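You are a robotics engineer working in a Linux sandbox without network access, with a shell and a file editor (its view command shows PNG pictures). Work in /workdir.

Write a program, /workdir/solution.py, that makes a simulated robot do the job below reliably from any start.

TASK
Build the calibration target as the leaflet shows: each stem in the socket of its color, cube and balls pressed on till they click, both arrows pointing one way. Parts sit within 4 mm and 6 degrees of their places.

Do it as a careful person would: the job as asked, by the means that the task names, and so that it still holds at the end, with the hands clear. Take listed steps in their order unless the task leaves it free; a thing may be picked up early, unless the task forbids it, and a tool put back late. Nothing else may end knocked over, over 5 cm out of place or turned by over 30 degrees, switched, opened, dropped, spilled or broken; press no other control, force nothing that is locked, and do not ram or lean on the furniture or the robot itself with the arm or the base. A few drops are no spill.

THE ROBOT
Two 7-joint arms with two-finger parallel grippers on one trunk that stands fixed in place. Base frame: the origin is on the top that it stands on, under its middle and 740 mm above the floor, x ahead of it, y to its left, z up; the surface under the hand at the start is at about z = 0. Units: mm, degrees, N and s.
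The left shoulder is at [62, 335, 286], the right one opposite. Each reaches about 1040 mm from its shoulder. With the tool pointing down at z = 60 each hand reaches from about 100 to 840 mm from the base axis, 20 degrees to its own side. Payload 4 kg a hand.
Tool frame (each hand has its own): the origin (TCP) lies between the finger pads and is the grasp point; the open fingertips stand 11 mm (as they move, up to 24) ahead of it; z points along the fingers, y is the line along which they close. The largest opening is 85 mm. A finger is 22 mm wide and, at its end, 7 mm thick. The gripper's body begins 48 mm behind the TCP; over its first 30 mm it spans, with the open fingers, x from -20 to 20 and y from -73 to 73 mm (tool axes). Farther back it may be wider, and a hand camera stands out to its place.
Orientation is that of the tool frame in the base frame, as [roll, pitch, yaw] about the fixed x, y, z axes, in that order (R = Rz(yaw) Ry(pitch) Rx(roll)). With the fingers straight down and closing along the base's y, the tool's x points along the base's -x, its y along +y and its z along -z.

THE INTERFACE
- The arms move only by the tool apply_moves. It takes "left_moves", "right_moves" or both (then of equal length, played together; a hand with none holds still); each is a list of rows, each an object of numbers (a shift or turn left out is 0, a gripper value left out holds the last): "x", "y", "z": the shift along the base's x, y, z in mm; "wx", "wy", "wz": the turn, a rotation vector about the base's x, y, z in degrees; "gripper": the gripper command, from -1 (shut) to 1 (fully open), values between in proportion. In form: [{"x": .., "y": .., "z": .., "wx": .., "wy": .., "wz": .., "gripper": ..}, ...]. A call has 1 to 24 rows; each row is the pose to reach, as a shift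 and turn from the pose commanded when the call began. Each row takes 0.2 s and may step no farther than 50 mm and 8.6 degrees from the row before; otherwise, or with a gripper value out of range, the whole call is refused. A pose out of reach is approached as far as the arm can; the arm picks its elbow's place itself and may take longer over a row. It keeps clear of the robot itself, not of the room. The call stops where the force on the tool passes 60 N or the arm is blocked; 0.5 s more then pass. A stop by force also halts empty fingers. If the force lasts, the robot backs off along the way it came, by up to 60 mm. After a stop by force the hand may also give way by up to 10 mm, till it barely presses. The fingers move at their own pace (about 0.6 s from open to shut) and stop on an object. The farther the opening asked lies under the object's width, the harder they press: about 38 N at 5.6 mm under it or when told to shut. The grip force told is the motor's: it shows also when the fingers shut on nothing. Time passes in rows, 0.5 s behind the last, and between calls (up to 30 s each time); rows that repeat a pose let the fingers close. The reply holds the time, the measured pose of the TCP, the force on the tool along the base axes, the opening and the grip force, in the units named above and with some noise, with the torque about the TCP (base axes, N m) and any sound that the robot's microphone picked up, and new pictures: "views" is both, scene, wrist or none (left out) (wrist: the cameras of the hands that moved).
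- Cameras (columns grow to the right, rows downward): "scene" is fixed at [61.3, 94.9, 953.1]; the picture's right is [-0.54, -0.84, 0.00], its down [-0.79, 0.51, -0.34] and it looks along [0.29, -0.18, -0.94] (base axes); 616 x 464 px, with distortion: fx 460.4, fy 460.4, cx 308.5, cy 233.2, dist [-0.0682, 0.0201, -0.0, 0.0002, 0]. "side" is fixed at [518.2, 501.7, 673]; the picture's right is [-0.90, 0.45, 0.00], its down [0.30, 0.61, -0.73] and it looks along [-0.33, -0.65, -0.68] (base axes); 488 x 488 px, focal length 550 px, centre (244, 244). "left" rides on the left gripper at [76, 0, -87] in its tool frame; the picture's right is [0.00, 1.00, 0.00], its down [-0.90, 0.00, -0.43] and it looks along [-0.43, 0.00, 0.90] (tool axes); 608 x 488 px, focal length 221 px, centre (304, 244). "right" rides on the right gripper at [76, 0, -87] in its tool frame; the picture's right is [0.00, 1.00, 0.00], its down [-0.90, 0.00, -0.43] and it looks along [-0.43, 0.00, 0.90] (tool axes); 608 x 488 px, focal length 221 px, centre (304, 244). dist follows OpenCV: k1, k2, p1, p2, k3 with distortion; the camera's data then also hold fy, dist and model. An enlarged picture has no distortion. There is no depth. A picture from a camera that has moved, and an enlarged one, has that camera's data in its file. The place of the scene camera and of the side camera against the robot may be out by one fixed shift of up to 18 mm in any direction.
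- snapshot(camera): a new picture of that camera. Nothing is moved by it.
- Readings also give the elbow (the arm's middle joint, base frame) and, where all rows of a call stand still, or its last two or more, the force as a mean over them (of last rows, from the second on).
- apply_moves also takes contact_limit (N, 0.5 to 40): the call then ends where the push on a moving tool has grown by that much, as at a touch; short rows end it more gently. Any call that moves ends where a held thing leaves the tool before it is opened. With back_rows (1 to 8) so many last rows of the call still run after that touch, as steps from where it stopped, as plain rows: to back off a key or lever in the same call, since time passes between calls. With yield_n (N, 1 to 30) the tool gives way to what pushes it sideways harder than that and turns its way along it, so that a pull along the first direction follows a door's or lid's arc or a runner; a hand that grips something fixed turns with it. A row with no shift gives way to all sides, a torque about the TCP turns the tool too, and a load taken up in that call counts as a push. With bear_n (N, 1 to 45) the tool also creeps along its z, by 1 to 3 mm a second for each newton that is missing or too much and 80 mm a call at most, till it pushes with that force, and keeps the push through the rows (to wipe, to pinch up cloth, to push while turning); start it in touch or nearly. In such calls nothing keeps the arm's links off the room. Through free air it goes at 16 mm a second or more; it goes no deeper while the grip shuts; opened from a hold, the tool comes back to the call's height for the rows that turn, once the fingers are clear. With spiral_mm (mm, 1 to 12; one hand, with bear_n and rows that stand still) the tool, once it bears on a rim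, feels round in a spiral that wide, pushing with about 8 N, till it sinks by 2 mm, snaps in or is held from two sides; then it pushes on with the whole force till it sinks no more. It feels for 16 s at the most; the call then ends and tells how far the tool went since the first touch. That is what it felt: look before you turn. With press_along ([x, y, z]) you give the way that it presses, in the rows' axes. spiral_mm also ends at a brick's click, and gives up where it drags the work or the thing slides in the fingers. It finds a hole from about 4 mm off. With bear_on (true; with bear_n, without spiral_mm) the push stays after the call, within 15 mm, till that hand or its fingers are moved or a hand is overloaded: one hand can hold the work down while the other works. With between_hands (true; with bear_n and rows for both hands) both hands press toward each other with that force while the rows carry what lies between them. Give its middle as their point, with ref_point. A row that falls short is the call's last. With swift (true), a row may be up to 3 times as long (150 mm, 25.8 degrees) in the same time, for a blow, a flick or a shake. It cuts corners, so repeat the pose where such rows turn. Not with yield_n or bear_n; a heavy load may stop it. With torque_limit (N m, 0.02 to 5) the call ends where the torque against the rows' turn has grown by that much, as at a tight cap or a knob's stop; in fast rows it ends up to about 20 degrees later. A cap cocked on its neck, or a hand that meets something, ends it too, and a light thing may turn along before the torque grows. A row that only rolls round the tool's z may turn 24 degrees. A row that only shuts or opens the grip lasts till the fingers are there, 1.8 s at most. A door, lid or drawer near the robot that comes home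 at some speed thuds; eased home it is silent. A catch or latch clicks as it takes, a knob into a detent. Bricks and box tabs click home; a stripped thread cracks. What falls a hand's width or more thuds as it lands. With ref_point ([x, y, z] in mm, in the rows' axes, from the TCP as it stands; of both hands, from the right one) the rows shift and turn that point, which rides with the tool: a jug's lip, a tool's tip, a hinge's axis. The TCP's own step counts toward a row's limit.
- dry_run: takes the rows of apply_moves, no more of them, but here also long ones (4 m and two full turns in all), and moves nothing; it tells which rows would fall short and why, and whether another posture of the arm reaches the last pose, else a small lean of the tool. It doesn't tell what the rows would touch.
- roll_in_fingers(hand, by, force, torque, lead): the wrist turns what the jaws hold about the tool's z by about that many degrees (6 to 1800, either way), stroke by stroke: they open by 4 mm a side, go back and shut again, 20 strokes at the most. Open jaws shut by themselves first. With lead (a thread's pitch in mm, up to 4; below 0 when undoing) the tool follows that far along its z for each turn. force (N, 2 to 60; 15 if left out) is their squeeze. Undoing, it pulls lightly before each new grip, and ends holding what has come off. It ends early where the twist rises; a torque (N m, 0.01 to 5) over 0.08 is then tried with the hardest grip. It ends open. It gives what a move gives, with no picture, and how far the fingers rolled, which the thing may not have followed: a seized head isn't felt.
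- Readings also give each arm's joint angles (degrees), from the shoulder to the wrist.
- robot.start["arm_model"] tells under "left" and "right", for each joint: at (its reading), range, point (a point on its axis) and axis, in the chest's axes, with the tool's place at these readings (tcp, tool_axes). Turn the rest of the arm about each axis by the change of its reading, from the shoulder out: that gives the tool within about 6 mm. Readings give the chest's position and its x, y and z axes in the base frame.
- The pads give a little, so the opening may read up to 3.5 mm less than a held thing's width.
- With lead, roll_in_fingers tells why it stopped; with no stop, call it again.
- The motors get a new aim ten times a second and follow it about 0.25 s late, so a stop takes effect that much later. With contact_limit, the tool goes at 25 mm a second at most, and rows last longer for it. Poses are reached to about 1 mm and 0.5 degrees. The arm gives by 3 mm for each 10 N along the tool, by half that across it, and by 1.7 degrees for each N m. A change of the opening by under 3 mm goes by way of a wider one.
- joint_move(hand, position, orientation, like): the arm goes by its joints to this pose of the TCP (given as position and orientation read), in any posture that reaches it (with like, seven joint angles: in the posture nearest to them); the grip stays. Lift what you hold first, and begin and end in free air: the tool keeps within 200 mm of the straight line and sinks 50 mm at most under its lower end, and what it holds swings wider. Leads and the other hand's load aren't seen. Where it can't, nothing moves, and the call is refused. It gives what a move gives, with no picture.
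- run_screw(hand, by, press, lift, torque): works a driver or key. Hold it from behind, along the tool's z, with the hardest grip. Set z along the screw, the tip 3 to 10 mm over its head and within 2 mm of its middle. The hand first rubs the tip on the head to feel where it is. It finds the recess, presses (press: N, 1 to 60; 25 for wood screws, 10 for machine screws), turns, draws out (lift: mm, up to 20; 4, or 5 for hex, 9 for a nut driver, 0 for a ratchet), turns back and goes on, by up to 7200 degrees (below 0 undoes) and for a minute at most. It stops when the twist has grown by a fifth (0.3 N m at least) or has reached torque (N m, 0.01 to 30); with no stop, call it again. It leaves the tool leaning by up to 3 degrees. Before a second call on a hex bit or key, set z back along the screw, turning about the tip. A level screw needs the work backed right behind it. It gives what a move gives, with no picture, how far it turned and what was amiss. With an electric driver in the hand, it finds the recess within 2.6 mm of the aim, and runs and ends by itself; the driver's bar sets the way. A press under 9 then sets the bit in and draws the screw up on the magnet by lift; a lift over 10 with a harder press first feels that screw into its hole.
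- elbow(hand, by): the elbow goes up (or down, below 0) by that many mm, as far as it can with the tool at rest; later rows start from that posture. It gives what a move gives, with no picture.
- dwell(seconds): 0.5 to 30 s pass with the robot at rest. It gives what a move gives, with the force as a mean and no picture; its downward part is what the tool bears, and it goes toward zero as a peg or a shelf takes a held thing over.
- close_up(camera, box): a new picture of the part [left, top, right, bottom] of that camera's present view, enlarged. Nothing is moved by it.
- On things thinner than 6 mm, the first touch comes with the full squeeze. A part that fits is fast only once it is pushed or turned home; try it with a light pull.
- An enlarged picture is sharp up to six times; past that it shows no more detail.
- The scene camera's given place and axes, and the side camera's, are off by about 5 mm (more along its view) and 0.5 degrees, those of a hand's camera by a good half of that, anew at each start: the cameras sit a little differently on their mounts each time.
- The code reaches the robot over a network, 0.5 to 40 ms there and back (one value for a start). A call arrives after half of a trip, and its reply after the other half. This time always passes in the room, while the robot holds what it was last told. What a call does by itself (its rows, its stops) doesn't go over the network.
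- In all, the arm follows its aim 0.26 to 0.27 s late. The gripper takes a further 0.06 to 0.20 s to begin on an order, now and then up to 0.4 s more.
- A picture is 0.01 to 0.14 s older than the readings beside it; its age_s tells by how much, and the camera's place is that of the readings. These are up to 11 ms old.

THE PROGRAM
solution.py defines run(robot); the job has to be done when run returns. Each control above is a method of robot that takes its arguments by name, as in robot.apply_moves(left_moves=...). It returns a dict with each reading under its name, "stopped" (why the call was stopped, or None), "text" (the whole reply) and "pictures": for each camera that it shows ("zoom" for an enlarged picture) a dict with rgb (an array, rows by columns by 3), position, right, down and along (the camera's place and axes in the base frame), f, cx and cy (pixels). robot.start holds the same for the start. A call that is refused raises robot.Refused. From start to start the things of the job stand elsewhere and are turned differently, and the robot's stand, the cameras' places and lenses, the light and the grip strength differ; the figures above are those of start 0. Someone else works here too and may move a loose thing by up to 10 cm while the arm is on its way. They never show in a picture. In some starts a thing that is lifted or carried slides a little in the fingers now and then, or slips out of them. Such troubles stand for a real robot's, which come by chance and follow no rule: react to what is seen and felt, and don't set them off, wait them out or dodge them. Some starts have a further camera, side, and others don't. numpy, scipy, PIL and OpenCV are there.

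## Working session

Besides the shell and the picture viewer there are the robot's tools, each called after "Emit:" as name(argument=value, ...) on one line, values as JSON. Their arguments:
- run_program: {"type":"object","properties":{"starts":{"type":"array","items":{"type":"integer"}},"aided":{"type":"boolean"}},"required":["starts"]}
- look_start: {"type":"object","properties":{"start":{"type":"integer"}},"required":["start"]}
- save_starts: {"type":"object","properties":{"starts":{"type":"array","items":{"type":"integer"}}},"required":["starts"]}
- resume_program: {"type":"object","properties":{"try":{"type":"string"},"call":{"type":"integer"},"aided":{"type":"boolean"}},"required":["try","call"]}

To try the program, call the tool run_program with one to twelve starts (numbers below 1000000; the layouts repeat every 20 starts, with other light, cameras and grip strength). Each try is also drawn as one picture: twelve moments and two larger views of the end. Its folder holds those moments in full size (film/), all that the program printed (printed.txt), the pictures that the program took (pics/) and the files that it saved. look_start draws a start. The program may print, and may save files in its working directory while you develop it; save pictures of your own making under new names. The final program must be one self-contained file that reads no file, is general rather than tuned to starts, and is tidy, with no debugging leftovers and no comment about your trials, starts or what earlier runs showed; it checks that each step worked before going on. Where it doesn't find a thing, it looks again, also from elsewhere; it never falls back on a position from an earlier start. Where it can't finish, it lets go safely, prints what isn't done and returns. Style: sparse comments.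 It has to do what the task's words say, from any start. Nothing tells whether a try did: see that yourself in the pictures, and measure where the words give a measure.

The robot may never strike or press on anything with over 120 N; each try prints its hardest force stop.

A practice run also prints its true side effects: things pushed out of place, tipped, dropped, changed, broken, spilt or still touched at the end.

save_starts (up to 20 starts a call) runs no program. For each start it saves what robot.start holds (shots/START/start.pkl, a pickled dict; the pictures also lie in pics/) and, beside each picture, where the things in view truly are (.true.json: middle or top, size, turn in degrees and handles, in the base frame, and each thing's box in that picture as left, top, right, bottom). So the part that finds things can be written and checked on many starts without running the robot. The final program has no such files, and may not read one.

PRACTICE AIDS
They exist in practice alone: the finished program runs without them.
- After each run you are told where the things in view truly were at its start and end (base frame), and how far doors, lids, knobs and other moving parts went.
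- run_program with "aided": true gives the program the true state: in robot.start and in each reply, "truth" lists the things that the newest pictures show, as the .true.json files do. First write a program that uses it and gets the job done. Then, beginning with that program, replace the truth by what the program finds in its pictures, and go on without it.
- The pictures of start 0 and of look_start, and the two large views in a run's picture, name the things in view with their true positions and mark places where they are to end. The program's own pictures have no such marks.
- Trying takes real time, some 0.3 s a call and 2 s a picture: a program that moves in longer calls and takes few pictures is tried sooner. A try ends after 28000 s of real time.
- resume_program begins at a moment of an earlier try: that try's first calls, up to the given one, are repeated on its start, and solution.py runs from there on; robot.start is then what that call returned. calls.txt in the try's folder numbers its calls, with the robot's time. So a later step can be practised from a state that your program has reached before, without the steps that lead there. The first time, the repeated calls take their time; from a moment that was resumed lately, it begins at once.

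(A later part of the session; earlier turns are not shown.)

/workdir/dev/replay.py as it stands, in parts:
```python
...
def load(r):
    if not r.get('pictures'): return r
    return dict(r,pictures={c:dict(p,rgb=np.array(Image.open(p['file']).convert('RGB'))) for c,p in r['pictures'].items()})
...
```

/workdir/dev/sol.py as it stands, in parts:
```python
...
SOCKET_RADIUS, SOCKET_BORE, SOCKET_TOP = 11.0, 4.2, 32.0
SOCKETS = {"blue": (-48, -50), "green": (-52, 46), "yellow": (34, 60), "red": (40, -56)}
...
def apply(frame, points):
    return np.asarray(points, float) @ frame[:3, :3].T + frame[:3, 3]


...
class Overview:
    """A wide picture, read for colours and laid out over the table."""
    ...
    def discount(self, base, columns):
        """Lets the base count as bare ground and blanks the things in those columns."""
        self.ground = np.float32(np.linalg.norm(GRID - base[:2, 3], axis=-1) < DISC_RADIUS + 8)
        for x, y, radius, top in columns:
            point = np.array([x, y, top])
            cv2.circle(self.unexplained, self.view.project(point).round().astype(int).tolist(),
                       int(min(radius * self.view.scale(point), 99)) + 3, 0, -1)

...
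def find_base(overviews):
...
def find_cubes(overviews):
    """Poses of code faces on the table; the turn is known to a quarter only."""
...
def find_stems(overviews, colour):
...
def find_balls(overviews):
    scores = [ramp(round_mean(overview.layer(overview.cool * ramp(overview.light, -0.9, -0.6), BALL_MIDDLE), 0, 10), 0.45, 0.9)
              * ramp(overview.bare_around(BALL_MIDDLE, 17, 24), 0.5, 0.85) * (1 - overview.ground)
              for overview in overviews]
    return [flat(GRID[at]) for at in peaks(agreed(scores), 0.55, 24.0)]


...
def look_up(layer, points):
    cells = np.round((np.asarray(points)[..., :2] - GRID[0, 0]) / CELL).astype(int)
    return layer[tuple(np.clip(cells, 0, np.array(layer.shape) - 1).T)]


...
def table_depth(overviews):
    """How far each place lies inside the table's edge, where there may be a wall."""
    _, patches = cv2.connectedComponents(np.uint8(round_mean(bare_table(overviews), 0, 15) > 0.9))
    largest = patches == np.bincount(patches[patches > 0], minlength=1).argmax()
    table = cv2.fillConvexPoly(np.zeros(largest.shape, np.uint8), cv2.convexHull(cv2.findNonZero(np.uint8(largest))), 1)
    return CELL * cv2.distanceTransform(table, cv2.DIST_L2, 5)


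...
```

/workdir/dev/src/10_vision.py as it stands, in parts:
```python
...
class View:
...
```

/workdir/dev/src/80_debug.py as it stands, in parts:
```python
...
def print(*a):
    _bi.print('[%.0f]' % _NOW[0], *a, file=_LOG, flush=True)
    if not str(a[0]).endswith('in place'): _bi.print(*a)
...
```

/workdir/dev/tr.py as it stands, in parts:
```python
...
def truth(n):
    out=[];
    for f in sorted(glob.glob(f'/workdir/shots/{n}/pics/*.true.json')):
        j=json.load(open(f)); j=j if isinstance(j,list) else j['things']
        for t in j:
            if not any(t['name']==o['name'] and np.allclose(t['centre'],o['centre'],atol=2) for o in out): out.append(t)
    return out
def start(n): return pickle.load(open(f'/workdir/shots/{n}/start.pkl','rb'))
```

```bash
cd /workdir/dev; sed -n 260,660p src/40_job.py
```

```text
    def examine(self, part):
        """Finds how a part lies, from looks all round it."""
        spot, views = part.middle(part.pose), []
        arm = min(self.arms, key=lambda arm: abs(np.linalg.norm(spot[:2] - arm.shoulder[:2]) - 440))
        away = (spot - arm.shoulder) * (1, 1, 0)
        above = spot + unit(away) * max(0, 250 - np.linalg.norm(away)) + 120 * Z
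        above[0] = max(above[0], 150)
        for wind in (-115, 0, 115, 60, -60):
            if len(views) < 3:
                with suppress(Trouble):
                    tool = self.over_table(hand_pose(above, heading(above - arm.shoulder) + wind, 10) @ shift(x=30))
                    self.travel(arm, raised(tool, self.safe_height(arm, hand_points(FULL_WIDTH), tool, tool)))
                    if arm.width < FULL_WIDTH - 5:
                        arm.grip(FULL_WIDTH)
                    views.append(arm.look(spot, 0.5 * part.height + 35))
        frame, support = part.recognise(views, spot, self.base @ part.seat) if views else (None, 0)
        if support < part.least_support:
            self.give_up_place(part, "it is not where it was expected")
        part.pose = frame
        own = np.hypot(*(self.clutter[:, None, :2] - part.columns()[:, :2]).T).min(0) < part.radius + 16
        self.clutter = self.clutter[~own | (self.clutter[:, 3] > part.columns()[:, 3].max() + 50)]

    # Choosing how to hold a part

    def cost(self, arm, tool, part, things, strict):
        """With strict, the hand must be well clear of everything."""
        strain = arm.strain(tool)
        if strain == math.inf:
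            return strain
        points = apply(tool, hand_points(part.opening))
        known, vague = intrusion(points, things), intrusion(points, self.clutter)
        clash = max(known[:8].max(), known[8:].max() + 6, 0)
        if strict and (clash > 0 or vague.max() > 0):
            return math.inf
        return strain + 400 * clash + crowding(np.max([known, vague, intrusion(points, self.body)], 0))

    def placings(self, arm, part, held, goal, strict=False):
        """The hand's poses with the part in any of the goal's poses and their costs, the best first."""
        things, tips, costs = self.things(part), hand_points(part.width)[:8], []
        for frame in goal:
            tool = frame @ inverse(held)
            camera_low = max(0.0, -tool[2, 0]) * (frame[2, 3] > DISC_TOP)
            if apply(tool, tips)[:, 2].min() > -1.5:
                costs.append((self.cost(arm, tool, part, things, strict) + abs(arm.twist(arm.aim, tool)) / 5
                              + 400 * camera_low ** 2, tool))
        return sorted((entry for entry in costs if entry[0] < math.inf), key=lambda entry: entry[0])

    def options(self, part, frames, goal, strict):
        """Cost, arm, grasp, placings and frame for taking the part from any of the frames to the goal."""
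        things, options, loosely = self.things(part), [], lean(goal[0]) > UPRIGHT
        for arm in self.arms:
            known = {}
            for frame in frames:
                for grasp in part.grasps(frame, loosely):
                    cost, held = self.cost(arm, grasp, part, things, strict), inverse(grasp) @ frame
                    if cost == math.inf:
                        continue
                    key = tuple(np.round(held[:3, 2] if len(goal) > 4 else held.ravel(), 1))
                    if key not in known:
                        known[key] = self.placings(arm, part, held, goal, strict)
                    if known[key]:
                        cost += known[key][0][0] + max(abs(arm.twist(arm.aim, grasp)), gap(arm.aim, grasp)[1]) / 3
                        cost += 60 * arm.parked + 2000 * alike(arm, grasp, part.failed_grasps)
                        options.append((cost, arm, grasp, known[key], frame))
        return sorted(options, key=lambda option: option[0])

    def free_poses(self, part, frames):
        """Those of the part's poses that are well clear of everything and of where it is, the nearest first."""
        columns = np.vstack([self.clutter, self.things()])
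        free = [frame for frame in frames if headroom(apply(shift(z=4) @ frame, part.spine()), columns, 50.0) < 0]
        return sorted(free, key=lambda frame: gap(frame, part.pose)[0])

    def stopovers(self, part, goal):
        """Free places to lay a part, turned so that it can be brought to the goal from there."""
        frames = [part.lying(point, yaw) for point, yaw in product(SPARE_PLACES, range(0, 360, 45))]
        options = self.options(part, self.free_poses(part, frames), goal, True)
        options.sort(key=lambda option: option[0] + gap(option[4], part.pose)[0])
        return list({round(heading(option[4][:3, 2])): option[4] for option in options[:100][::-1]}.values())[::-1]

    def seats(self, part):
        return spun(self.base @ part.seat, part.spins)

    def goals(self, part):
        """Where a part may go next, and whether the hand must be well clear for that.

        A fallen cube or ball is first stood on the table; if need be, a fallen part is laid elsewhere before that.
        """
        goals = [self.seats(part)]
        if lean(part.pose) > UPRIGHT:
            if part.stands:
                places = self.free_poses(part, [flat(point) for point in SPARE_PLACES])
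                goals = [spun(frame, Part.spins) for frame in places[:6:2]] + goals
            yield from product(goals, [True])
            for strict, stopover in product((True, False), self.stopovers(part, goals[0])):
                yield spun(stopover, range(0, 360, 90)), strict
        yield goals[0], False

    def plan(self, part):
        """The arm, the grasp, the way to it and where the part then goes."""
        for goal, strict in self.goals(part):
            blocked = []
            for _, arm, grasp, placings, _ in self.options(part, [part.pose], goal, strict):
                if not alike(arm, grasp, blocked + part.failed_grasps * strict):
                    self.make_room(arm)
                    way, held = self.route(arm, grasp, 65.0), inverse(grasp) @ part.pose
                    loaded = np.vstack([hand_points(part.width), apply(held, part.hull())])
                    for _, tool in placings[:6:2] if way else []:
                        if self.route(arm, tool, part.stroke + 30, way + [grasp], loaded):
                            return arm, grasp, way, min(goal, key=lambda frame: gap(frame, tool @ held)[1])
                    blocked.append((arm, grasp))
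        self.give_up_place(part, "it is out of reach")

    # Taking and fitting a part

    def approach(self, part):
        """Brings an open hand round the part, once a look from above it has confirmed the plan."""
        watched = []
        for _ in range(5):
            arm, grasp, way, goal = self.plan(part)
            confirmed = alike(arm, grasp, watched[-1:])
            try:
                if not confirmed:
                    self.follow(arm, way, part.opening)
                    if abs(arm.width - part.opening) > 4:
                        arm.grip(part.opening)
                if confirmed or part.doubtful or len(watched) > 2 and arm is watched[-1][0]:
                    self.lower(arm, grasp)
                    arm.settle(grasp)
                    return arm, goal
                room = headroom(apply(grasp, self.extent(arm)), self.obstacles(), 25.0)
                self.follow(arm, [shift(z=max(65.0, room + 22)) @ grasp])
            except Trouble:
                part.failed_grasps.append((arm, grasp))
                raise
            self.inspect(arm, part)
            watched.append((arm, grasp))
        raise Trouble("no grasp suits it")

    def fetch(self, part):
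        """Grips the part and lifts it; one that lies awkwardly is only moved to a better place."""
        arm, goal = self.approach(part)
        aside = gap(goal, self.base @ part.seat)[0] > 5
        arm.grip(0)
        if not -4 < arm.width - part.width < (9 if lean(goal) > UPRIGHT else 2.5):
            part.failed_grasps.append((arm, arm.pose))
            raise Trouble(f"the fingers closed to {arm.width:.0f} mm")
        if aside:
            part.take(arm, part.pose, goal)
            arm.move(shift(z=25) @ arm.aim, 10.0)
            self.put_down(part)
            part.doubtful = lean(goal) > UPRIGHT
            return
        frame, support = locate([part.close_up(arm, part.pose)], part.shown, part.pose, part.give, 1.5,
                                pose(apply(part.pose, part.hold * Z)))
        if support < 0.3:
            part.failed_grasps.append((arm, arm.pose))
            raise Trouble("it does not lie right between the fingers")
        part.take(arm, frame, frame)
        if self.on_seat(part):
            return
        arm.move(shift(z=25) @ arm.aim, 10.0)
        self.check_hold(part)
        expected = arm.pose @ part.held
        support = self.measure_held(part, part.close_up(arm, shift(z=-8) @ expected))
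        if support < 0.3 or gap(expected, arm.pose @ part.held)[0] > 7:
            self.put_down(part)
            raise Trouble("it slid in the fingers")

    def on_seat(self, part):
        frame = part.arm.pose @ part.held
        distance, angle = gap(frame, self.base @ part.seat)
        return distance < 5 and (lean(frame) if len(part.spins) > 1 else angle) < 5

    def bring(self, part):
        """Carries the part over its seat; gives the hand's pose with the part seated."""
        arm = part.arm
        for _ in range(3):
            placings = self.placings(arm, part, part.held, self.seats(part))
            ways = ((self.route(arm, tool, part.stroke + 30), tool) for _, tool in placings)
            way, tool = next((option for option in ways if option[0]), (None, None))
            if way is None:
                part.failed_grasps.append((arm, part.home @ inverse(part.held)))
                self.put_down(part)
                raise Trouble("its seat is out of reach")
            self.follow(arm, way)
            self.check_hold(part)
            if self.check_base(arm):
                return self.seated_pose(part, self.base @ part.seat, tool)
        raise Trouble("the base does not stay in one place")

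    @staticmethod
    def seated_pose(part, seat, near):
        tool = seat @ inverse(part.held)
        spin = twist_between(tool, near) if len(part.spins) > 1 else 0
        return seat @ turn(z=spin) @ inverse(part.held)

    def measure_held(self, part, view, touched=False):
        """A part may have slid down in the fingers; after a touch its height is known instead."""
        tool = part.arm.pose
        guess = tool @ part.held
        pads = pose(apply(guess, part.hold * Z)) @ turn(z=heading(tool[:3, 1]) - 90)
        spread = (1.0, 0.4, 0.3, 0.3, 0.5, 0.4) if touched else (0.2, 0.4, 0.8, 0.3, 0.5, 0.4)
        slides = np.arange(-6, 6.1, 1.5)[:, None] * X if touched else np.arange(-27, 6.1, 1.5)[:, None] * Z
        guesses = [pads @ pose(slide) @ turn(y=pitch) @ inverse(pads) @ guess
                   for pitch, slide in product(np.arange(-15, 15.1, 1.5), slides)]
        fits = [locate([view], part.outline, frame, spread, 1.5, pads)
                for frame in [guess] + likeliest([view], part.outline, guesses, 0.8, 4)]
        frame, support = max(fits, key=lambda found: found[1] + 0.08 * (found is fits[0]))
        part.held = inverse(tool) @ frame
        return support

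    def align(self, part, tool, touched=False):
        """Sees the part and its seat in one picture."""
        arm, seat = part.arm, self.base @ part.seat
        self.lower(arm, shift(z=part.stroke + (10 if touched else 24)) @ tool)
        top = apply(arm.pose @ part.held, part.height * Z)
        view = arm.look((apply(seat, part.stroke * Z) + top) / 2, max(part.seat_view, 0.4 * part.height))
        self.measure_held(part, view, touched)
        if isinstance(part, Ball):
            stem = part.stem
            frame, support = locate([view], stem.shown, self.base @ stem.seat, (1, 1, 0, 0.6, 0.6, 0), 2.5)
            seat = pose(apply(frame, (stem.height - PIN_LENGTH) * Z))
        else:
            frame, support = locate([view], self.base_outline, self.base, (1, 1, 0, 0, 0, 0.3))
            seat = frame @ part.seat
        return self.seated_pose(part, seat, tool)

    def press(self, part, tool):
        """Gives whether the part went home. It is pushed hard only once it is well inside."""
        arm = part.arm
        arm.sounds.clear()
        for force, depth in ((9, part.stroke + 10), (20, 14), (35, 22)):
            arm.push(depth, force)
            left = arm.pose[2, 3] - tool[2, 3]
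            if arm.sounds and not arm.popped or not part.clicks and left < 2.5:
                return True
            if left > part.stroke - 4.5:
                break
        return left < 1.5

    def mount(self, part):
        arm = part.arm
        if self.on_seat(part) and self.press(part, self.seated_pose(part, self.base @ part.seat, arm.pose)):
            return
        tool = self.align(part, self.bring(part))
        self.check_hold(part)
        for feeler in FEELERS:
            above = pose((*apply(turn(z=heading(tool[:3, 1]) - 90), (*feeler, 0))[:2], part.stroke + 3.5)) @ tool
            arm.move(above, 5.0, contact_limit=7)
            arm.settle(above)
            if self.press(part, tool):
                return
            self.check_hold(part)
            short = arm.pose[2, 3] - tool[2, 3] - part.stroke + 0.5
            if short > -4:
                part.held = inverse(tool) @ shift(z=-short) @ tool @ part.held
            tool = self.align(part, shift(z=max(short, 0)) @ tool, True)
        self.put_down(part)
        raise Trouble("it does not go in")

    def check_hold(self, part):
        arm, seat = part.arm, self.base @ part.seat
        if arm.width < 3:
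            part.doubtful = np.hypot(*difference(arm.pose @ part.held, seat)[:2]) < 10
            part.arm, part.pose, self.fallen = None, seat if part.doubtful else None, True
            raise Trouble("it slipped out of the fingers")
        if arm.width < part.gripped - 1.5:
            part.held, part.gripped = inverse(arm.pose) @ shift(z=-22) @ arm.pose @ part.held, 0
            self.put_down(part)
            raise Trouble("it slid to the fingertips")

    def release(self, part):
        arm = part.arm
        part.pose = arm.pose @ part.held
        arm.grip(part.opening)
        part.arm = None
        arm.move(shift(z=60) @ arm.pose, 20.0)

    def put_down(self, part):
        """Sets a held part down at its home."""
        arm, tool = part.arm, part.home @ inverse(part.held)
        if np.hypot(*difference(arm.pose, tool)[:2]) > 4:
            above = shift(z=part.stroke + 4) @ tool
            self.travel(arm, shift(z=25) @ above)
            self.check_hold(part)
            self.lower(arm, above)
            arm.settle(above)
        arm.push(arm.pose[2, 3] - tool[2, 3] + 25, 5)
        self.release(part)
        part.pose = part.home

    def seated(self, arm, part):
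        """Whether the part is seen on its seat; in doubt the hand looks from other sides."""
        bearing = heading(self.base[:3, 3] - arm.shoulder)
        for wind in (None, 0, 80, -80):
            with suppress(Trouble):
                if wind is not None:
                    top = apply(self.base @ part.seat, part.height * Z)
                    self.travel(arm, hand_pose((*top[:2], 215), bearing + wind) @ shift(x=-30))
                    self.check_base(arm)
                seat = self.base @ part.seat
                frame, support = locate([part.close_up(arm, seat)], part.shown, seat, part.play, 2.5)
                if support > 0.55 and max(gap(seat, frame)) < 3.5:
                    return True
        return False

    def recover(self, part):
        """Frees the hands after a step has failed."""
        for arm in self.arms:
            if not arm.parked:
                arm.grip(0 if arm is part.arm else part.opening)
                with suppress(Trouble):
                    if arm is part.arm:
                        self.check_hold(part)
                with suppress(Trouble):
                    arm.move(raised(arm.aim, self.safe_height(arm, self.extent(arm), arm.aim, arm.aim)), 20.0)

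    def let_go(self, part):
        """Frees the hand of a part that cannot be fitted."""
        with suppress(Trouble):
            self.put_down(part)
        if part.arm:
            with suppress(Trouble):
                part.arm.push(part.arm.pose[2, 3], 5)
                self.release(part)

    def fit_part(self, part):
        self.mistaken.clear()
        for _ in range(ATTEMPTS):
            try:
                if part.pose is None or self.survey_due:
                    self.survey(part)
                if part.pose is None:
                    raise Trouble("it is not seen")
                if not part.arm:
                    if part.doubtful:
                        self.examine(part)
                    self.fetch(part)
                if part.arm:
                    arm = part.arm
                    self.mount(part)
                    self.release(part)
                    part.done = not arm.popped and self.seated(arm, part)
                    part.pose, part.doubtful = self.base @ part.seat, not part.done
                    if not part.done:
                        raise Trouble("it is not seen home on its seat")
                    print(f"{part.name}: in place")
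                    return True
            except Trouble as trouble:
                print(f"{part.name}: {trouble}")
                self.recover(part)
        if part.arm:
            self.let_go(part)
        return False

    def prepare(self):
        for arm in self.arms:
            arm.swing_to_park()
        waiting = list(self.arms)
        for _ in range(ATTEMPTS):
            try:
                self.survey()
                while waiting:
                    self.calibrate(waiting[-1])
                    waiting.pop()
                return True
            except Trouble as trouble:
                print(trouble)
        return False

    def run(self):
        if self.prepare():
            for part in self.parts:
                if not self.fit_part(part):
                    break
        self.make_room()
        missing = [part.name for part in self.parts if not part.done]
        print("Not done: " + ", ".join(missing) if missing else "The target is built.")


def run(robot):
    Job(robot).run()
```

```bash
cd /workdir/dev; cat t21.py; echo ------; cat t3.py; echo -----; cat tr.py; echo ----; cat hs.py; echo ----; cat t14.py; echo; cat build.sh; cat src/80_debug.py src/85_drop.py.txt; cat dl.sh sumry.sh
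```

```text
from hs import *
F=pickle.load(open('sets/first.dat','rb')); rows=[]
for n,(pics,truth) in sorted(F.items()):
    for k,p in enumerate(pics):
        v=View(dict(p,rgb=np.array(Image.open(p['file']).convert('RGB')))); l,r,w=tints(v); o=Overview(v)
        m=o.table>.9; bare=np.array([np.median(l[m]),np.median(r[m]),np.median(w[m])])
        for c,(x,y,fl) in HUES.items():
            t=[t for t in truth if t['name']==c+' stem']
            if not t: continue
            pts=np.array(t[0]['centre'])+np.linspace(-10,15,6)[:,None]*Z; u=v.project(pts)
            off=np.stack(np.meshgrid(np.arange(-8,9),np.arange(-8,9)),-1).reshape(-1,2)
            S=v.sample(u[None]+off[:,None],np.dstack([l,r,w])).mean(1); d=S[:,1:]-bare[1:]*.6
            i=np.argmax(x*d[:,0]+y*d[:,1]-2*np.abs(x*d[:,1]-y*d[:,0])); rows.append((n,k,list(HUES).index(c),*bare,*S[i]))
R=np.array(rows); np.save('sets/hues.npy',R)
B=R[R[:,2]==0]; print('table redness',np.percentile(B[:,4],[0,10,50,90,100]),'warmth',np.percentile(B[:,5],[0,10,50,90,100])); print(B[B[:,0]==46][:,3:6])
im=np.full((700,1400,3),255,np.uint8); col=[(255,0,0),(200,170,0),(0,160,0),(0,0,255)]
for j in (0,1):
    cv2.line(im,(j*700+300,0),(j*700+300,700),(0,0,0)); cv2.line(im,(j*700,420),(j*700+700,420),(0,0,0))
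    for r in R:
        q=r[7:9]-j*(r[4:6]-np.median(B[:,4:6],0)); cv2.circle(im,(int(j*700+300+q[0]*280),int(420-q[1]*280)),6 if r[0]==46 else 2,col[int(r[2])],-1)
        if j==0: cv2.circle(im,(int(300+r[4]*280),int(420-r[5]*280)),2,(120,120,120),-1)
    for (x,y,fl),c in zip(HUES.values(),col): cv2.line(im,(int(j*700+300+x*fl*280),int(420-y*fl*280)),(int(j*700+300+x*280),int(420-y*280)),c,1)
Image.fromarray(im).save('m.png')
------
from viz import *
from tr import *
import time,sys,sol
op=sol.peaks; SC=[]
def pk(score,*a,**k):
    r=op(score,*a,**k); SC[:]=[score[x] for x in r]; return r
sol.peaks=pk
for n in range(20):
    s=start(n);T=truth(n); t0=time.time()
    O=[Overview(View(s['pictures'][c])) for c in sys.argv[1].split(',')]
    def err(P,name): return min([np.hypot(*(P[:2,3]-t['centre'][:2])) for t in T if t['name']==name]+[999])
    B=find_base(O)
    def rep(C,name):
        r=[(err(c,name),x) for c,x in zip(C,SC) if gap(c,B)[0]>88]
        return ','.join('%.0f'%(10*x) for e,x in r if e<26)+'/'+','.join('%.0f'%(10*x)+('n' if e<60 else '') for e,x in r if e>=26)
    o=f'{n:2d} cube '+rep(find_cubes(O),'code cube')
    for c in SOCKETS: o+='  '+c[0]+' '+rep(find_stems(O,c),c+' stem')
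    o+='  balls '+rep(find_balls(O),'marker ball')
    print(o)
-----
import json,glob,pickle,numpy as np
def truth(n):
    out=[];
    for f in sorted(glob.glob(f'/workdir/shots/{n}/pics/*.true.json')):
        j=json.load(open(f)); j=j if isinstance(j,list) else j['things']
        for t in j:
            if not any(t['name']==o['name'] and np.allclose(t['centre'],o['centre'],atol=2) for o in out): out.append(t)
    return out
def start(n): return pickle.load(open(f'/workdir/shots/{n}/start.pkl','rb'))
----
import pickle,glob,numpy as np,sol
from PIL import Image
from viz import *
def sets(kind=None,runs='*'):
    for f in sorted(glob.glob(f'/workdir/dev/sets/{runs}.pkl')):
        for e in pickle.load(open(f,'rb')):
            if kind in (None,e['kind']): yield e
def views(e): return [sol.View(dict(p,rgb=np.array(Image.open(p['file']).convert('RGB'))),f.copy()) for p,f in e['views'] if '/000_' not in p['file']]
def tname(n): return 'marker ball' if n.startswith('ball') else 'code cube' if n=='cube' else n
def mkparts():
    stems=[sol.Stem(c) for c in sol.STEM_LENGTH]; return {p.name:p for p in [sol.Cube(),*stems,*map(sol.Ball,reversed(stems))]}
def part_of(e):
    p=mkparts()[e['part']]
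    for n,T,done,doubt in e['state']['parts']:
        if n==p.name: p.pose,p.doubtful=T,doubt
    return p
def true_near(e,c):
    ts=[t for t in e['truth'] if t['name']==tname(e['part'])]
    return min(ts,key=lambda t:np.hypot(*(np.array(t['centre'])-c)[:2]),default=None)
----
from hs import *
import sys,time
want=[int(a) for a in sys.argv[1:]]; ims=[]
for k,e in enumerate(sets('examine')):
    if k in want or not want:
        p=part_of(e); spot=p.middle(p.pose); t=true_near(e,spot); vs=views(e); t0=time.time()
        if not vs: print(k,'no views',spot.round()); continue
        T,s=p.recognise(vs,spot,e['state']['base']@p.seat)
        t2=true_near(e,p.middle(T)); near=t is not None and np.hypot(*(t['centre']-spot)[:2])<40
        if near or s>0.4: print(k,p.name[:6],'TRUE' if near else 'none','sup %.2f'%s,t2 and ((p.middle(T)-t2['centre']).round(),round(lean(T)),t2['tilt']),'%.1fs'%(time.time()-t0))
        for v in vs*bool(want):
            im=show(v,p.outline,T); c=p.middle(T)
            u=v.project(c); r=int(v.scale(c)*(p.height/2+12)); 
            im=cv2.getRectSubPix(im,(2*r,2*r),(float(u[0]),float(u[1]))); ims.append(cv2.resize(im,(300,300)))
if ims: sheet(ims,6)

#!/bin/bash
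# build.sh [files...]  -> solution.py ; no args = program + debug + recorder ; "drop" = also drops parts ; "final" = program alone
cd /workdir
if [ "$1" = final ]; then cat dev/src/[0-5]*.py > solution.py
elif [ "$1" = drop ]; then cat dev/src/[0-5]*.py dev/src/80_debug.py dev/src/85_drop.py.txt dev/src/90_record.py > solution.py
elif [ $# = 0 ]; then cat dev/src/[0-5]*.py dev/src/80_debug.py dev/src/90_record.py > solution.py
else cat dev/src/[0-5]*.py "$@" dev/src/90_record.py > solution.py; fi
cat dev/src/[0-5]*.py > dev/sol.py
python3 -m py_compile solution.py


# ---- dev only
import builtins as _bi
np.set_printoptions(precision=1, suppress=True, linewidth=200)
_NOW = [0.0]
_LOG = open('log.txt', 'w')
def _log(*a): _bi.print('  [%.0f]' % _NOW[0], *a, file=_LOG, flush=True)
def print(*a):
    _bi.print('[%.0f]' % _NOW[0], *a, file=_LOG, flush=True)
    if not str(a[0]).endswith('in place'): _bi.print(*a)
def _p(T): return 'None' if T is None else '(%.1f %.1f %.1f y%.1f l%.1f)' % (*T[:3, 3], heading(T[:3, 0]), lean(T) if lean(T) < 112 else 180 - lean(T))
def _wrap(cls, name, after):
    f = getattr(cls, name)
    def g(*a, **k):
        r = f(*a, **k); after(r, *a, **k); return r
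    setattr(cls, name, g)
def _take(r, arm, reply):
    _NOW[0] = reply['time']
    extra = [l for l in reply['text'].split('\n') if l and not l.startswith(('time', 'left_', 'right_', 'chest', 'left joints', 'right joints', 'stops so far'))]
    extra = [e[:110] if 'changed by as much' not in e else 'TOUCH' for e in extra]
    if extra or reply['stopped']: _log(arm.name, _p(arm.pose), 'F', np.array(reply[arm.name + '_wrist_force']), 'w', arm.width, reply['stopped'] if not extra else extra)
_wrap(Arm, 'take', _take)
_wrap(Arm, 'swing_to_park', lambda r, a: _log('swing', a.name, _p(a.pose), np.round(a.readings[a.name + '_joint angles'])))
_wrap(Job, 'survey', lambda r, j, *a: _log('survey base', _p(j.base), *[p.name[:3] + '?' * p.doubtful + _p(p.pose).replace('.0', '') for p in j.parts if not p.done]))
_sv = Job.survey
def _survey(j, *a):
    _ALL.clear(); return _sv(j, *a)
Job.survey = _survey
_wrap(Job, 'assign', lambda r, j, o, p: p and _log('assign', p.name, p.pose is not None and p.middle(p.pose)[:2], '?' * p.doubtful, 'TRUE', *[(t['centre'], t['tilt']) for t in _ALL.values() if t['name'] == ('marker ball' if isinstance(p, Ball) else 'code cube' if isinstance(p, Cube) else p.name) and (t['centre'][2] < 80 or not isinstance(p, Ball))]))
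_ALL = {}
_wrap(Job, 'calibrate', lambda r, j, a: _log('calib', a.name, difference(CAMERA_MOUNT, a.mount), _p(j.base), _SUP[-1]))
_wrap(Job, 'plan', lambda r, j, p: _log('plan', p.name, r[0].name, _p(r[1]), 'height %.0f' % r[2][-1][2, 3], len(r[2]), 'goal', _p(r[3])))
_wrap(Job, 'inspect', lambda r, j, a, p: _log('inspect', _p(p.pose), 'sup', _SUP[-6:], 'TRUE', _true(p, p.pose)))
_wrap(Job, 'fetch', lambda r, j, p: p.arm and _log('fetched', difference(p.pose, p.home), 'sup', _SUP[-3:], 'w', p.arm.width, 'TRUE', _true(p, p.home)))
_wrap(Job, 'examine', lambda r, j, p: _log('examine', _p(p.pose), 'axis %.0f' % heading(p.pose[:3, 2]), 'sup', _SUP[-3:], 'TRUE', _true(p, p.pose)))
_wrap(Job, 'check_base', lambda r, j, *a: _log('base', _p(j.base), r, 'sup', _SUP[-1:]))
_wrap(Job, 'align', lambda r, j, p, t, *a: _log('align', _p(r), 'change', difference(t, r), 'sup', _SUP[-1:]))
_wrap(Job, 'press', lambda r, j, p, t: _log('press', r, difference(t, p.arm.pose)))
_wrap(Job, 'seated', lambda r, j, a, p: _log('seated', r, _SUP[-1], difference(j.base @ p.seat, _LAST[0])))
_SUP = []
_LAST = [None]
_fit = fit
def fit(*a, **k):
    r = _fit(*a, **k); _SUP.append(round(float(r[1]), 2)); return r
_locate = locate
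def locate(*a, **k):
    r = _locate(*a, **k); _LAST[0] = r[0]; return r
_TRUTH = []
def _true(part, T):
    c = apply(T, part.height / 2 * Z)
    name = 'marker ball' if isinstance(part, Ball) else 'code cube' if isinstance(part, Cube) else part.name
    t = min((t for t in _TRUTH if t['name'] == name), key=lambda t: np.linalg.norm(c - t['centre']), default=None)
    return None if t is None else (np.array(t['centre']) - c, t['tilt'])
_mh = Job.measure_held
def _measure(j, part, view, *a):
    old = part.held.copy(); n = len(_SUP); r = _mh(j, part, view, *a); tool = part.arm.pose
    t = _true(part, tool @ old); c = part.height / 2 * Z
    _log('held moved', apply(part.held, c) - apply(old, c), difference(old, part.held)[3:], 'sup', _SUP[n:], 'TRUE', t and (t[0] @ tool[:3, :3], t[1]))
    return r
Job.measure_held = _measure

# ---- dev only: drop parts on purpose
_DROP = {'rng': None, 'count': None, 'done': set(), 'job': None}
_take_part = Part.take
def _take2(part, arm, frame, home):
    _take_part(part, arm, frame, home)
    if _DROP['rng'] is None: _DROP['rng'] = np.random.default_rng(int(abs(arm.pose[0, 3]) * 10 + abs(arm.pose[1, 3]) * 1000))
    rng = _DROP['rng']
    if part.name not in _DROP['done'] and rng.random() < 0.5:
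        _DROP['count'] = int(rng.choice([0, 0, 1, 2, 2, 2, 3, 4])); _DROP['part'] = part
    _DROP['done'].add(part.name)
Part.take = _take2
_rows = Arm.rows
_play = Arm.play
def _play2(arm, poses, width=None, **options):
    if _DROP['count'] is not None and _DROP['part'].arm is arm and width is None:
        if _DROP['count'] == 0:
            _DROP['count'] = None
            poses = poses[:int(_DROP['rng'].integers(len(poses))) + 1]
            poses = (poses + poses[-1:] * 3)[-24:]
            rows = arm.rows(poses); key = arm.name + '_moves'
            for r in rows[key][-4:-2]: r['gripper'] = 2 * (arm.width + 8) / 85 - 1
            for r in rows[key][-2:]: r['gripper'] = -1
            arm.take(arm.robot.apply_moves(**rows)); arm.aim = arm.pose
            _log('DROP', _DROP['part'].name, _p(arm.pose), arm.width)
            raise Trouble('(dropped on purpose)')
        _DROP['count'] -= 1
    return _play(arm, poses, width, **options)
Arm.play = _play2
def _run_all(self):
    if self.prepare():
        for part in self.parts:
            if not isinstance(part, Ball) or part.stem.done: self.fit_part(part)
    self.make_room()
    missing = [part.name for part in self.parts if not part.done]
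    _bi.print("Not done: " + ", ".join(missing) if missing else "The target is built.")
Job.run = _run_all
def print(*a): _bi.print('[%.0f]' % _NOW[0], *a, file=_LOG, flush=True)
#!/bin/bash
# dl.sh DIR [t0 t1] : short drop log
awk -F'[][]' -v a=${2:-0} -v b=${3:-99999} '$2>=a && $2<=b' /workdir/runs/$1/log.txt | grep -vE '\] (swing|survey|base|calib|inspect|fetched|held|align|seated True|press True)|(snap., |\[).TOUCH.\]$|on purpose|slipped out|heard: thud|ball on the (.*): in place' | sed -E 's/ball on the (\w+) stem/ball-\1/; s/\.[0-9]([] ,)])/\1/g; s/array//g; s/  +/ /g; s/ height [0-9]+ [0-9]//' | cut -c1-${W:-170}
#!/bin/bash
# sumry.sh RUN : the unusual lines of each log
for d in /workdir/runs/$1*; do echo "== $d"; grep -vE '^  \[[0-9]+\] (swing|survey|base|calib|plan|inspect|fetched|held|align|seated True|press True)|in place$|(snap., |\[).TOUCH.\]$' $d/log.txt | cut -c1-190; grep -E 'held moved' $d/log.txt | python3 -c "
import sys,re
for l in sys.stdin:
    v=[abs(float(x)) for x in re.findall(r'-?\d+\.\d*',l.split('sup')[0])]
    t=[abs(float(x)) for x in re.findall(r'-?\d+\.\d*',l.split('TRUE')[1])]
    if max(v)>0.9 or max(t+[0])>1.4: print(l.strip()[:170])"; done
```

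```bash
cd /workdir/dev; cat > t23.py <<'E'
# finders on first-survey sets and on shots: lists only misses / wrong firsts
from hs import *
from tr import *
import sys,sol
def judge(O,T,label):
    out=[]
    B=find_base(O)
    tb=[t for t in T if t['name'].endswith('base') or t['name']=='base']
    if B is None: return print(label,'NO BASE')
    for o in O: o.discount(B,np.array([(*apply(B,(*at,0))[:2],SOCKET_RADIUS,SOCKET_TOP) for at in SOCKETS.values()]))
    tab=table_depth(O)
    def rep(C,name,k=1):
        ts=[t for t in T if t['name']==name]
        C=[c for c in C if look_up(tab,c[:3,3])>60]
        ok=[min([np.hypot(*(c[:2,3]-t['centre'][:2])) for t in ts]+[999])<26 for c in C]
        if not all(ok[:len(ts)]) or len(ok)<len(ts): out.append(f'{name}({len(ts)}):'+''.join('+-'[not x] for x in ok))
    rep(find_cubes(O),'code cube')
    for c in SOCKETS: rep(find_stems(O,c),c+' stem')
    rep(find_balls(O),'marker ball')
    print(label,'cast',np.round([o.view.cast for o in O],2).ravel().tolist(),'light',[int(np.median(o.view.rgb)) for o in O],*out,flush=True)
if sys.argv[1]=='first':
    F=pickle.load(open('sets/first.dat','rb'))
    for n,(pics,T) in sorted(F.items()):
        judge([Overview(View(dict(p,rgb=np.array(Image.open(p['file']).convert('RGB'))))) for p in pics],T,n)
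else:
    for n in range(int(sys.argv[1]),int(sys.argv[2])):
        s=start(n); judge([Overview(View(s['pictures'][c])) for c in ('scene','left','right')],truth(n),n)
E
(python3 t23.py first > /tmp/f.txt 2>&1 &) ; python3 t23.py 100 160 > /tmp/g.txt 2>&1; cat /tmp/f.txt /tmp/g.txt
```

```text
2 cast [-0.05, -0.08, -0.03, -0.08, -0.04, -0.11] light [158, 145, 181]
3 cast [0.0, 0.02, -0.0, 0.0, -0.02, -0.01] light [156, 150, 164]
4 cast [0.01, 0.02, -0.0, 0.0, -0.04, -0.04] light [174, 134, 149]
5 cast [-0.03, -0.01, -0.01, 0.02, -0.04, -0.02] light [144, 140, 133]
6 cast [-0.03, 0.02, -0.01, 0.04, -0.01, 0.03] light [158, 142, 146]
7 cast [0.0, -0.0, 0.01, 0.01, 0.05, 0.05] light [150, 150, 134]
8 cast [-0.03, -0.01, -0.01, -0.05, 0.02, 0.03] light [169, 151, 123]
9 cast [-0.0, -0.02, -0.05, -0.08, -0.04, -0.08] light [168, 137, 139]
10 cast [-0.03, -0.04, 0.02, -0.01, 0.0, -0.02] light [157, 150, 145]
11 cast [-0.01, 0.0, 0.02, 0.04, 0.01, 0.02] light [154, 145, 160]
12 cast [-0.04, 0.02, -0.04, -0.02, -0.01, 0.02] light [157, 140, 136]
13 cast [-0.04, -0.06, -0.05, -0.07, -0.01, -0.03] light [152, 124, 139]
14 cast [-0.03, -0.01, -0.02, -0.02, 0.02, 0.03] light [159, 142, 144]
15 cast [-0.01, 0.02, -0.01, 0.01, -0.02, 0.0] light [161, 169, 128]
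16 cast [-0.02, 0.02, -0.03, -0.01, -0.01, -0.01] light [147, 145, 155]
17 cast [0.01, 0.08, 0.05, 0.1, -0.01, -0.01] light [168, 173, 142]
18 cast [-0.01, -0.06, -0.03, -0.05, -0.04, -0.08] light [158, 147, 157]
19 cast [0.02, 0.04, 0.01, 0.05, 0.01, 0.04] light [145, 147, 138]
20 cast [-0.01, -0.01, 0.03, 0.03, 0.01, -0.04] light [178, 158, 152]
25 cast [0.01, -0.02, 0.03, 0.0, 0.02, 0.01] light [170, 152, 149]
27 cast [0.01, 0.04, -0.01, -0.0, 0.01, 0.0] light [174, 164, 146]
30 cast [-0.03, -0.04, -0.0, -0.02, 0.01, 0.0] light [167, 145, 170]
32 cast [0.1, 0.12, 0.03, 0.05, 0.02, 0.02] light [153, 153, 136]
34 cast [0.01, 0.05, -0.02, 0.02, -0.0, 0.02] light [154, 134, 130]
35 cast [0.01, 0.01, 0.0, 0.01, 0.02, 0.0] light [137, 128, 124]
38 cast [0.01, 0.06, -0.02, 0.01, 0.0, 0.03] light [174, 154, 145]
40 cast [-0.05, -0.01, 0.02, 0.07, -0.05, -0.02] light [168, 156, 132]
41 cast [-0.01, -0.02, -0.02, -0.02, -0.03, -0.03] light [163, 138, 138]
42 cast [-0.11, -0.08, -0.02, -0.01, -0.03, -0.01] light [171, 146, 159]
43 cast [-0.01, -0.04, -0.0, -0.02, 0.11, 0.09] light [168, 139, 138]
44 cast [-0.02, -0.01, -0.05, -0.04, 0.01, 0.05] light [175, 145, 139]
45 cast [0.02, 0.01, 0.02, 0.01, 0.0, -0.03] light [153, 128, 128]
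46 cast [0.06, 0.09, 0.07, 0.11, 0.13, 0.17] light [154, 131, 146]
47 cast [-0.02, 0.0, 0.01, -0.0, -0.04, -0.04] light [143, 143, 152]
48 cast [-0.03, -0.05, -0.02, -0.04, 0.0, -0.01] light [138, 127, 119]
49 cast [-0.0, 0.04, 0.01, 0.04, -0.0, 0.01] light [175, 147, 155]
100 cast [0.0, -0.03, 0.0, 0.02, 0.02, 0.05] light [185, 146, 152]
101 cast [-0.06, -0.01, -0.04, -0.01, -0.06, -0.06] light [141, 150, 150]
102 cast [0.0, -0.01, -0.01, -0.01, -0.03, -0.05] light [178, 162, 174]
103 cast [-0.01, -0.04, -0.03, -0.05, -0.01, -0.03] light [169, 172, 150] red stem(1):---
104 cast [-0.0, 0.01, 0.03, 0.04, 0.0, -0.01] light [173, 148, 151] marker ball(4):+-++++-
105 cast [-0.01, 0.0, 0.05, 0.06, -0.01, -0.0] light [151, 129, 125]
106 cast [-0.01, -0.07, -0.01, -0.03, -0.0, -0.06] light [175, 154, 138]
107 cast [-0.01, -0.03, -0.05, -0.07, 0.04, 0.03] light [152, 132, 131]
108 cast [-0.35, 0.18, -0.03, -0.01, -0.03, -0.02] light [166, 140, 179] code cube(1): blue stem(1):-+-- marker ball(4):+++
109 cast [0.0, 0.01, -0.03, -0.03, -0.02, -0.01] light [175, 164, 165]
110 cast [0.03, -0.01, 0.0, -0.03, 0.02, -0.01] light [131, 159, 147]
111 cast [0.0, 0.0, 0.04, 0.06, 0.08, 0.1] light [158, 128, 127]
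112 cast [-0.04, -0.05, -0.04, -0.05, -0.06, -0.08] light [174, 139, 126]
113 cast [-0.04, -0.04, -0.05, -0.05, -0.02, -0.02] light [156, 155, 159]
114 cast [-0.02, -0.02, -0.05, -0.06, -0.02, -0.03] light [176, 175, 149]
115 cast [-0.01, 0.01, -0.0, -0.0, -0.04, -0.04] light [179, 142, 163]
116 cast [-0.07, -0.06, -0.03, -0.04, -0.06, -0.1] light [154, 134, 158]
117 cast [-0.01, -0.02, -0.0, -0.01, -0.06, -0.09] light [136, 136, 139]
118 cast [-0.09, -0.12, -0.07, -0.08, -0.08, -0.11] light [174, 133, 125]
119 cast [0.04, 0.07, -0.01, 0.03, 0.03, 0.08] light [136, 113, 123]
120 cast [-0.05, -0.06, 0.01, -0.0, -0.0, -0.03] light [161, 152, 158]
121 cast [0.03, 0.01, -0.03, -0.04, 0.0, -0.01] light [181, 157, 163]
122 cast [0.01, 0.03, 0.0, 0.03, 0.01, 0.02] light [165, 178, 149]
123 cast [-0.04, -0.03, -0.05, -0.07, -0.06, -0.02] light [155, 138, 139]
124 cast [0.01, 0.0, -0.04, -0.03, -0.05, -0.07] light [163, 154, 154] marker ball(4):+++
125 cast [-0.05, -0.04, -0.01, -0.01, -0.05, -0.06] light [181, 164, 143] code cube(1):
126 cast [0.01, -0.01, -0.01, -0.0, -0.0, 0.0] light [159, 150, 157]
127 cast [-0.0, -0.04, 0.03, 0.0, -0.01, -0.03] light [155, 152, 125]
128 cast [-0.03, -0.03, -0.05, -0.03, -0.05, -0.05] light [172, 143, 178]
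129 cast [-0.02, -0.0, -0.03, -0.02, -0.01, 0.0] light [165, 144, 131]
130 cast [-0.02, 0.01, 0.0, 0.04, 0.15, 0.18] light [148, 139, 121]
131 cast [0.02, 0.03, 0.02, 0.05, 0.05, 0.07] light [145, 134, 123]
132 cast [0.01, 0.0, 0.01, 0.03, -0.0, 0.03] light [154, 149, 118]
133 cast [-0.01, -0.01, 0.01, -0.02, 0.01, -0.02] light [172, 155, 143] yellow stem(1):-+
134 cast [-0.03, -0.0, -0.02, 0.01, -0.04, -0.02] light [154, 161, 137] red stem(1):-+
135 cast [0.01, 0.03, -0.0, -0.01, 0.01, 0.02] light [159, 155, 143] red stem(1):-+
136 cast [-0.04, -0.07, 0.01, -0.01, 0.01, -0.01] light [163, 139, 146]
137 cast [0.05, 0.08, 0.02, 0.07, 0.02, 0.05] light [168, 166, 181] blue stem(1): yellow stem(1):-+
138 cast [-0.03, -0.01, 0.04, 0.06, -0.01, 0.01] light [144, 139, 133]
139 cast [-0.01, -0.0, 0.01, -0.02, -0.03, -0.03] light [152, 145, 141]
140 cast [-0.02, -0.02, -0.01, 0.0, -0.0, 0.03] light [153, 148, 133] code cube(1): blue stem(1):-+ yellow stem(1):-+-
141 cast [0.02, 0.04, 0.0, 0.03, 0.01, 0.06] light [152, 137, 175]
142 cast [0.01, 0.04, -0.03, -0.01, 0.0, 0.03] light [160, 179, 124]
143 cast [0.08, 0.13, 0.02, 0.08, 0.01, 0.07] light [145, 133, 136] blue stem(1): yellow stem(1):-
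144 cast [-0.0, -0.01, 0.02, 0.01, 0.02, -0.02] light [156, 129, 125] marker ball(4):+++-
145 cast [0.01, 0.05, 0.03, 0.05, 0.03, 0.05] light [156, 150, 127]
146 cast [0.03, 0.03, 0.01, 0.02, -0.01, 0.01] light [155, 148, 141]
147 cast [0.02, 0.04, -0.04, -0.05, -0.02, -0.03] light [155, 167, 154]
148 cast [-0.01, -0.01, -0.04, -0.05, -0.02, -0.02] light [152, 144, 137]
149 cast [-0.02, -0.04, -0.01, -0.03, -0.05, -0.08] light [170, 142, 146]
150 cast [0.03, 0.05, -0.02, -0.01, -0.03, -0.02] light [170, 170, 142]
151 cast [-0.01, 0.01, 0.01, 0.02, -0.03, -0.01] light [169, 145, 161]
152 cast [-0.01, 0.02, -0.01, 0.01, -0.0, 0.01] light [161, 150, 149]
153 cast [0.01, 0.02, 0.04, 0.06, -0.0, -0.01] light [168, 136, 153]
154 cast [-0.07, -0.08, -0.01, 0.01, -0.05, -0.05] light [184, 170, 151] blue stem(1): green stem(1): yellow stem(1):-
155 cast [-0.02, -0.06, -0.02, -0.06, 0.05, 0.01] light [190, 162, 168]
156 cast [-0.04, -0.04, -0.03, -0.02, -0.04, -0.04] light [170, 149, 157]
157 cast [-0.01, 0.02, 0.03, 0.06, -0.01, 0.02] light [161, 155, 162] blue stem(1): yellow stem(1):-+
158 cast [0.01, -0.01, -0.02, -0.03, 0.0, -0.0] light [156, 153, 147]
159 cast [-0.02, -0.01, -0.0, 0.01, 0.01, 0.01] light [138, 164, 136]
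```

```bash
cd /workdir/dev; python3 - <<'E'
from tr import *
from PIL import Image
import cv2
ims=[]
for n in (108,154,143,125):
    s=start(n); ims.append(np.hstack([cv2.resize(s['pictures'][c]['rgb'],(520,400)) for c in ('scene','left','right')]))
Image.fromarray(np.vstack(ims)).save('m.png')
E
```

```text
(no output)
```

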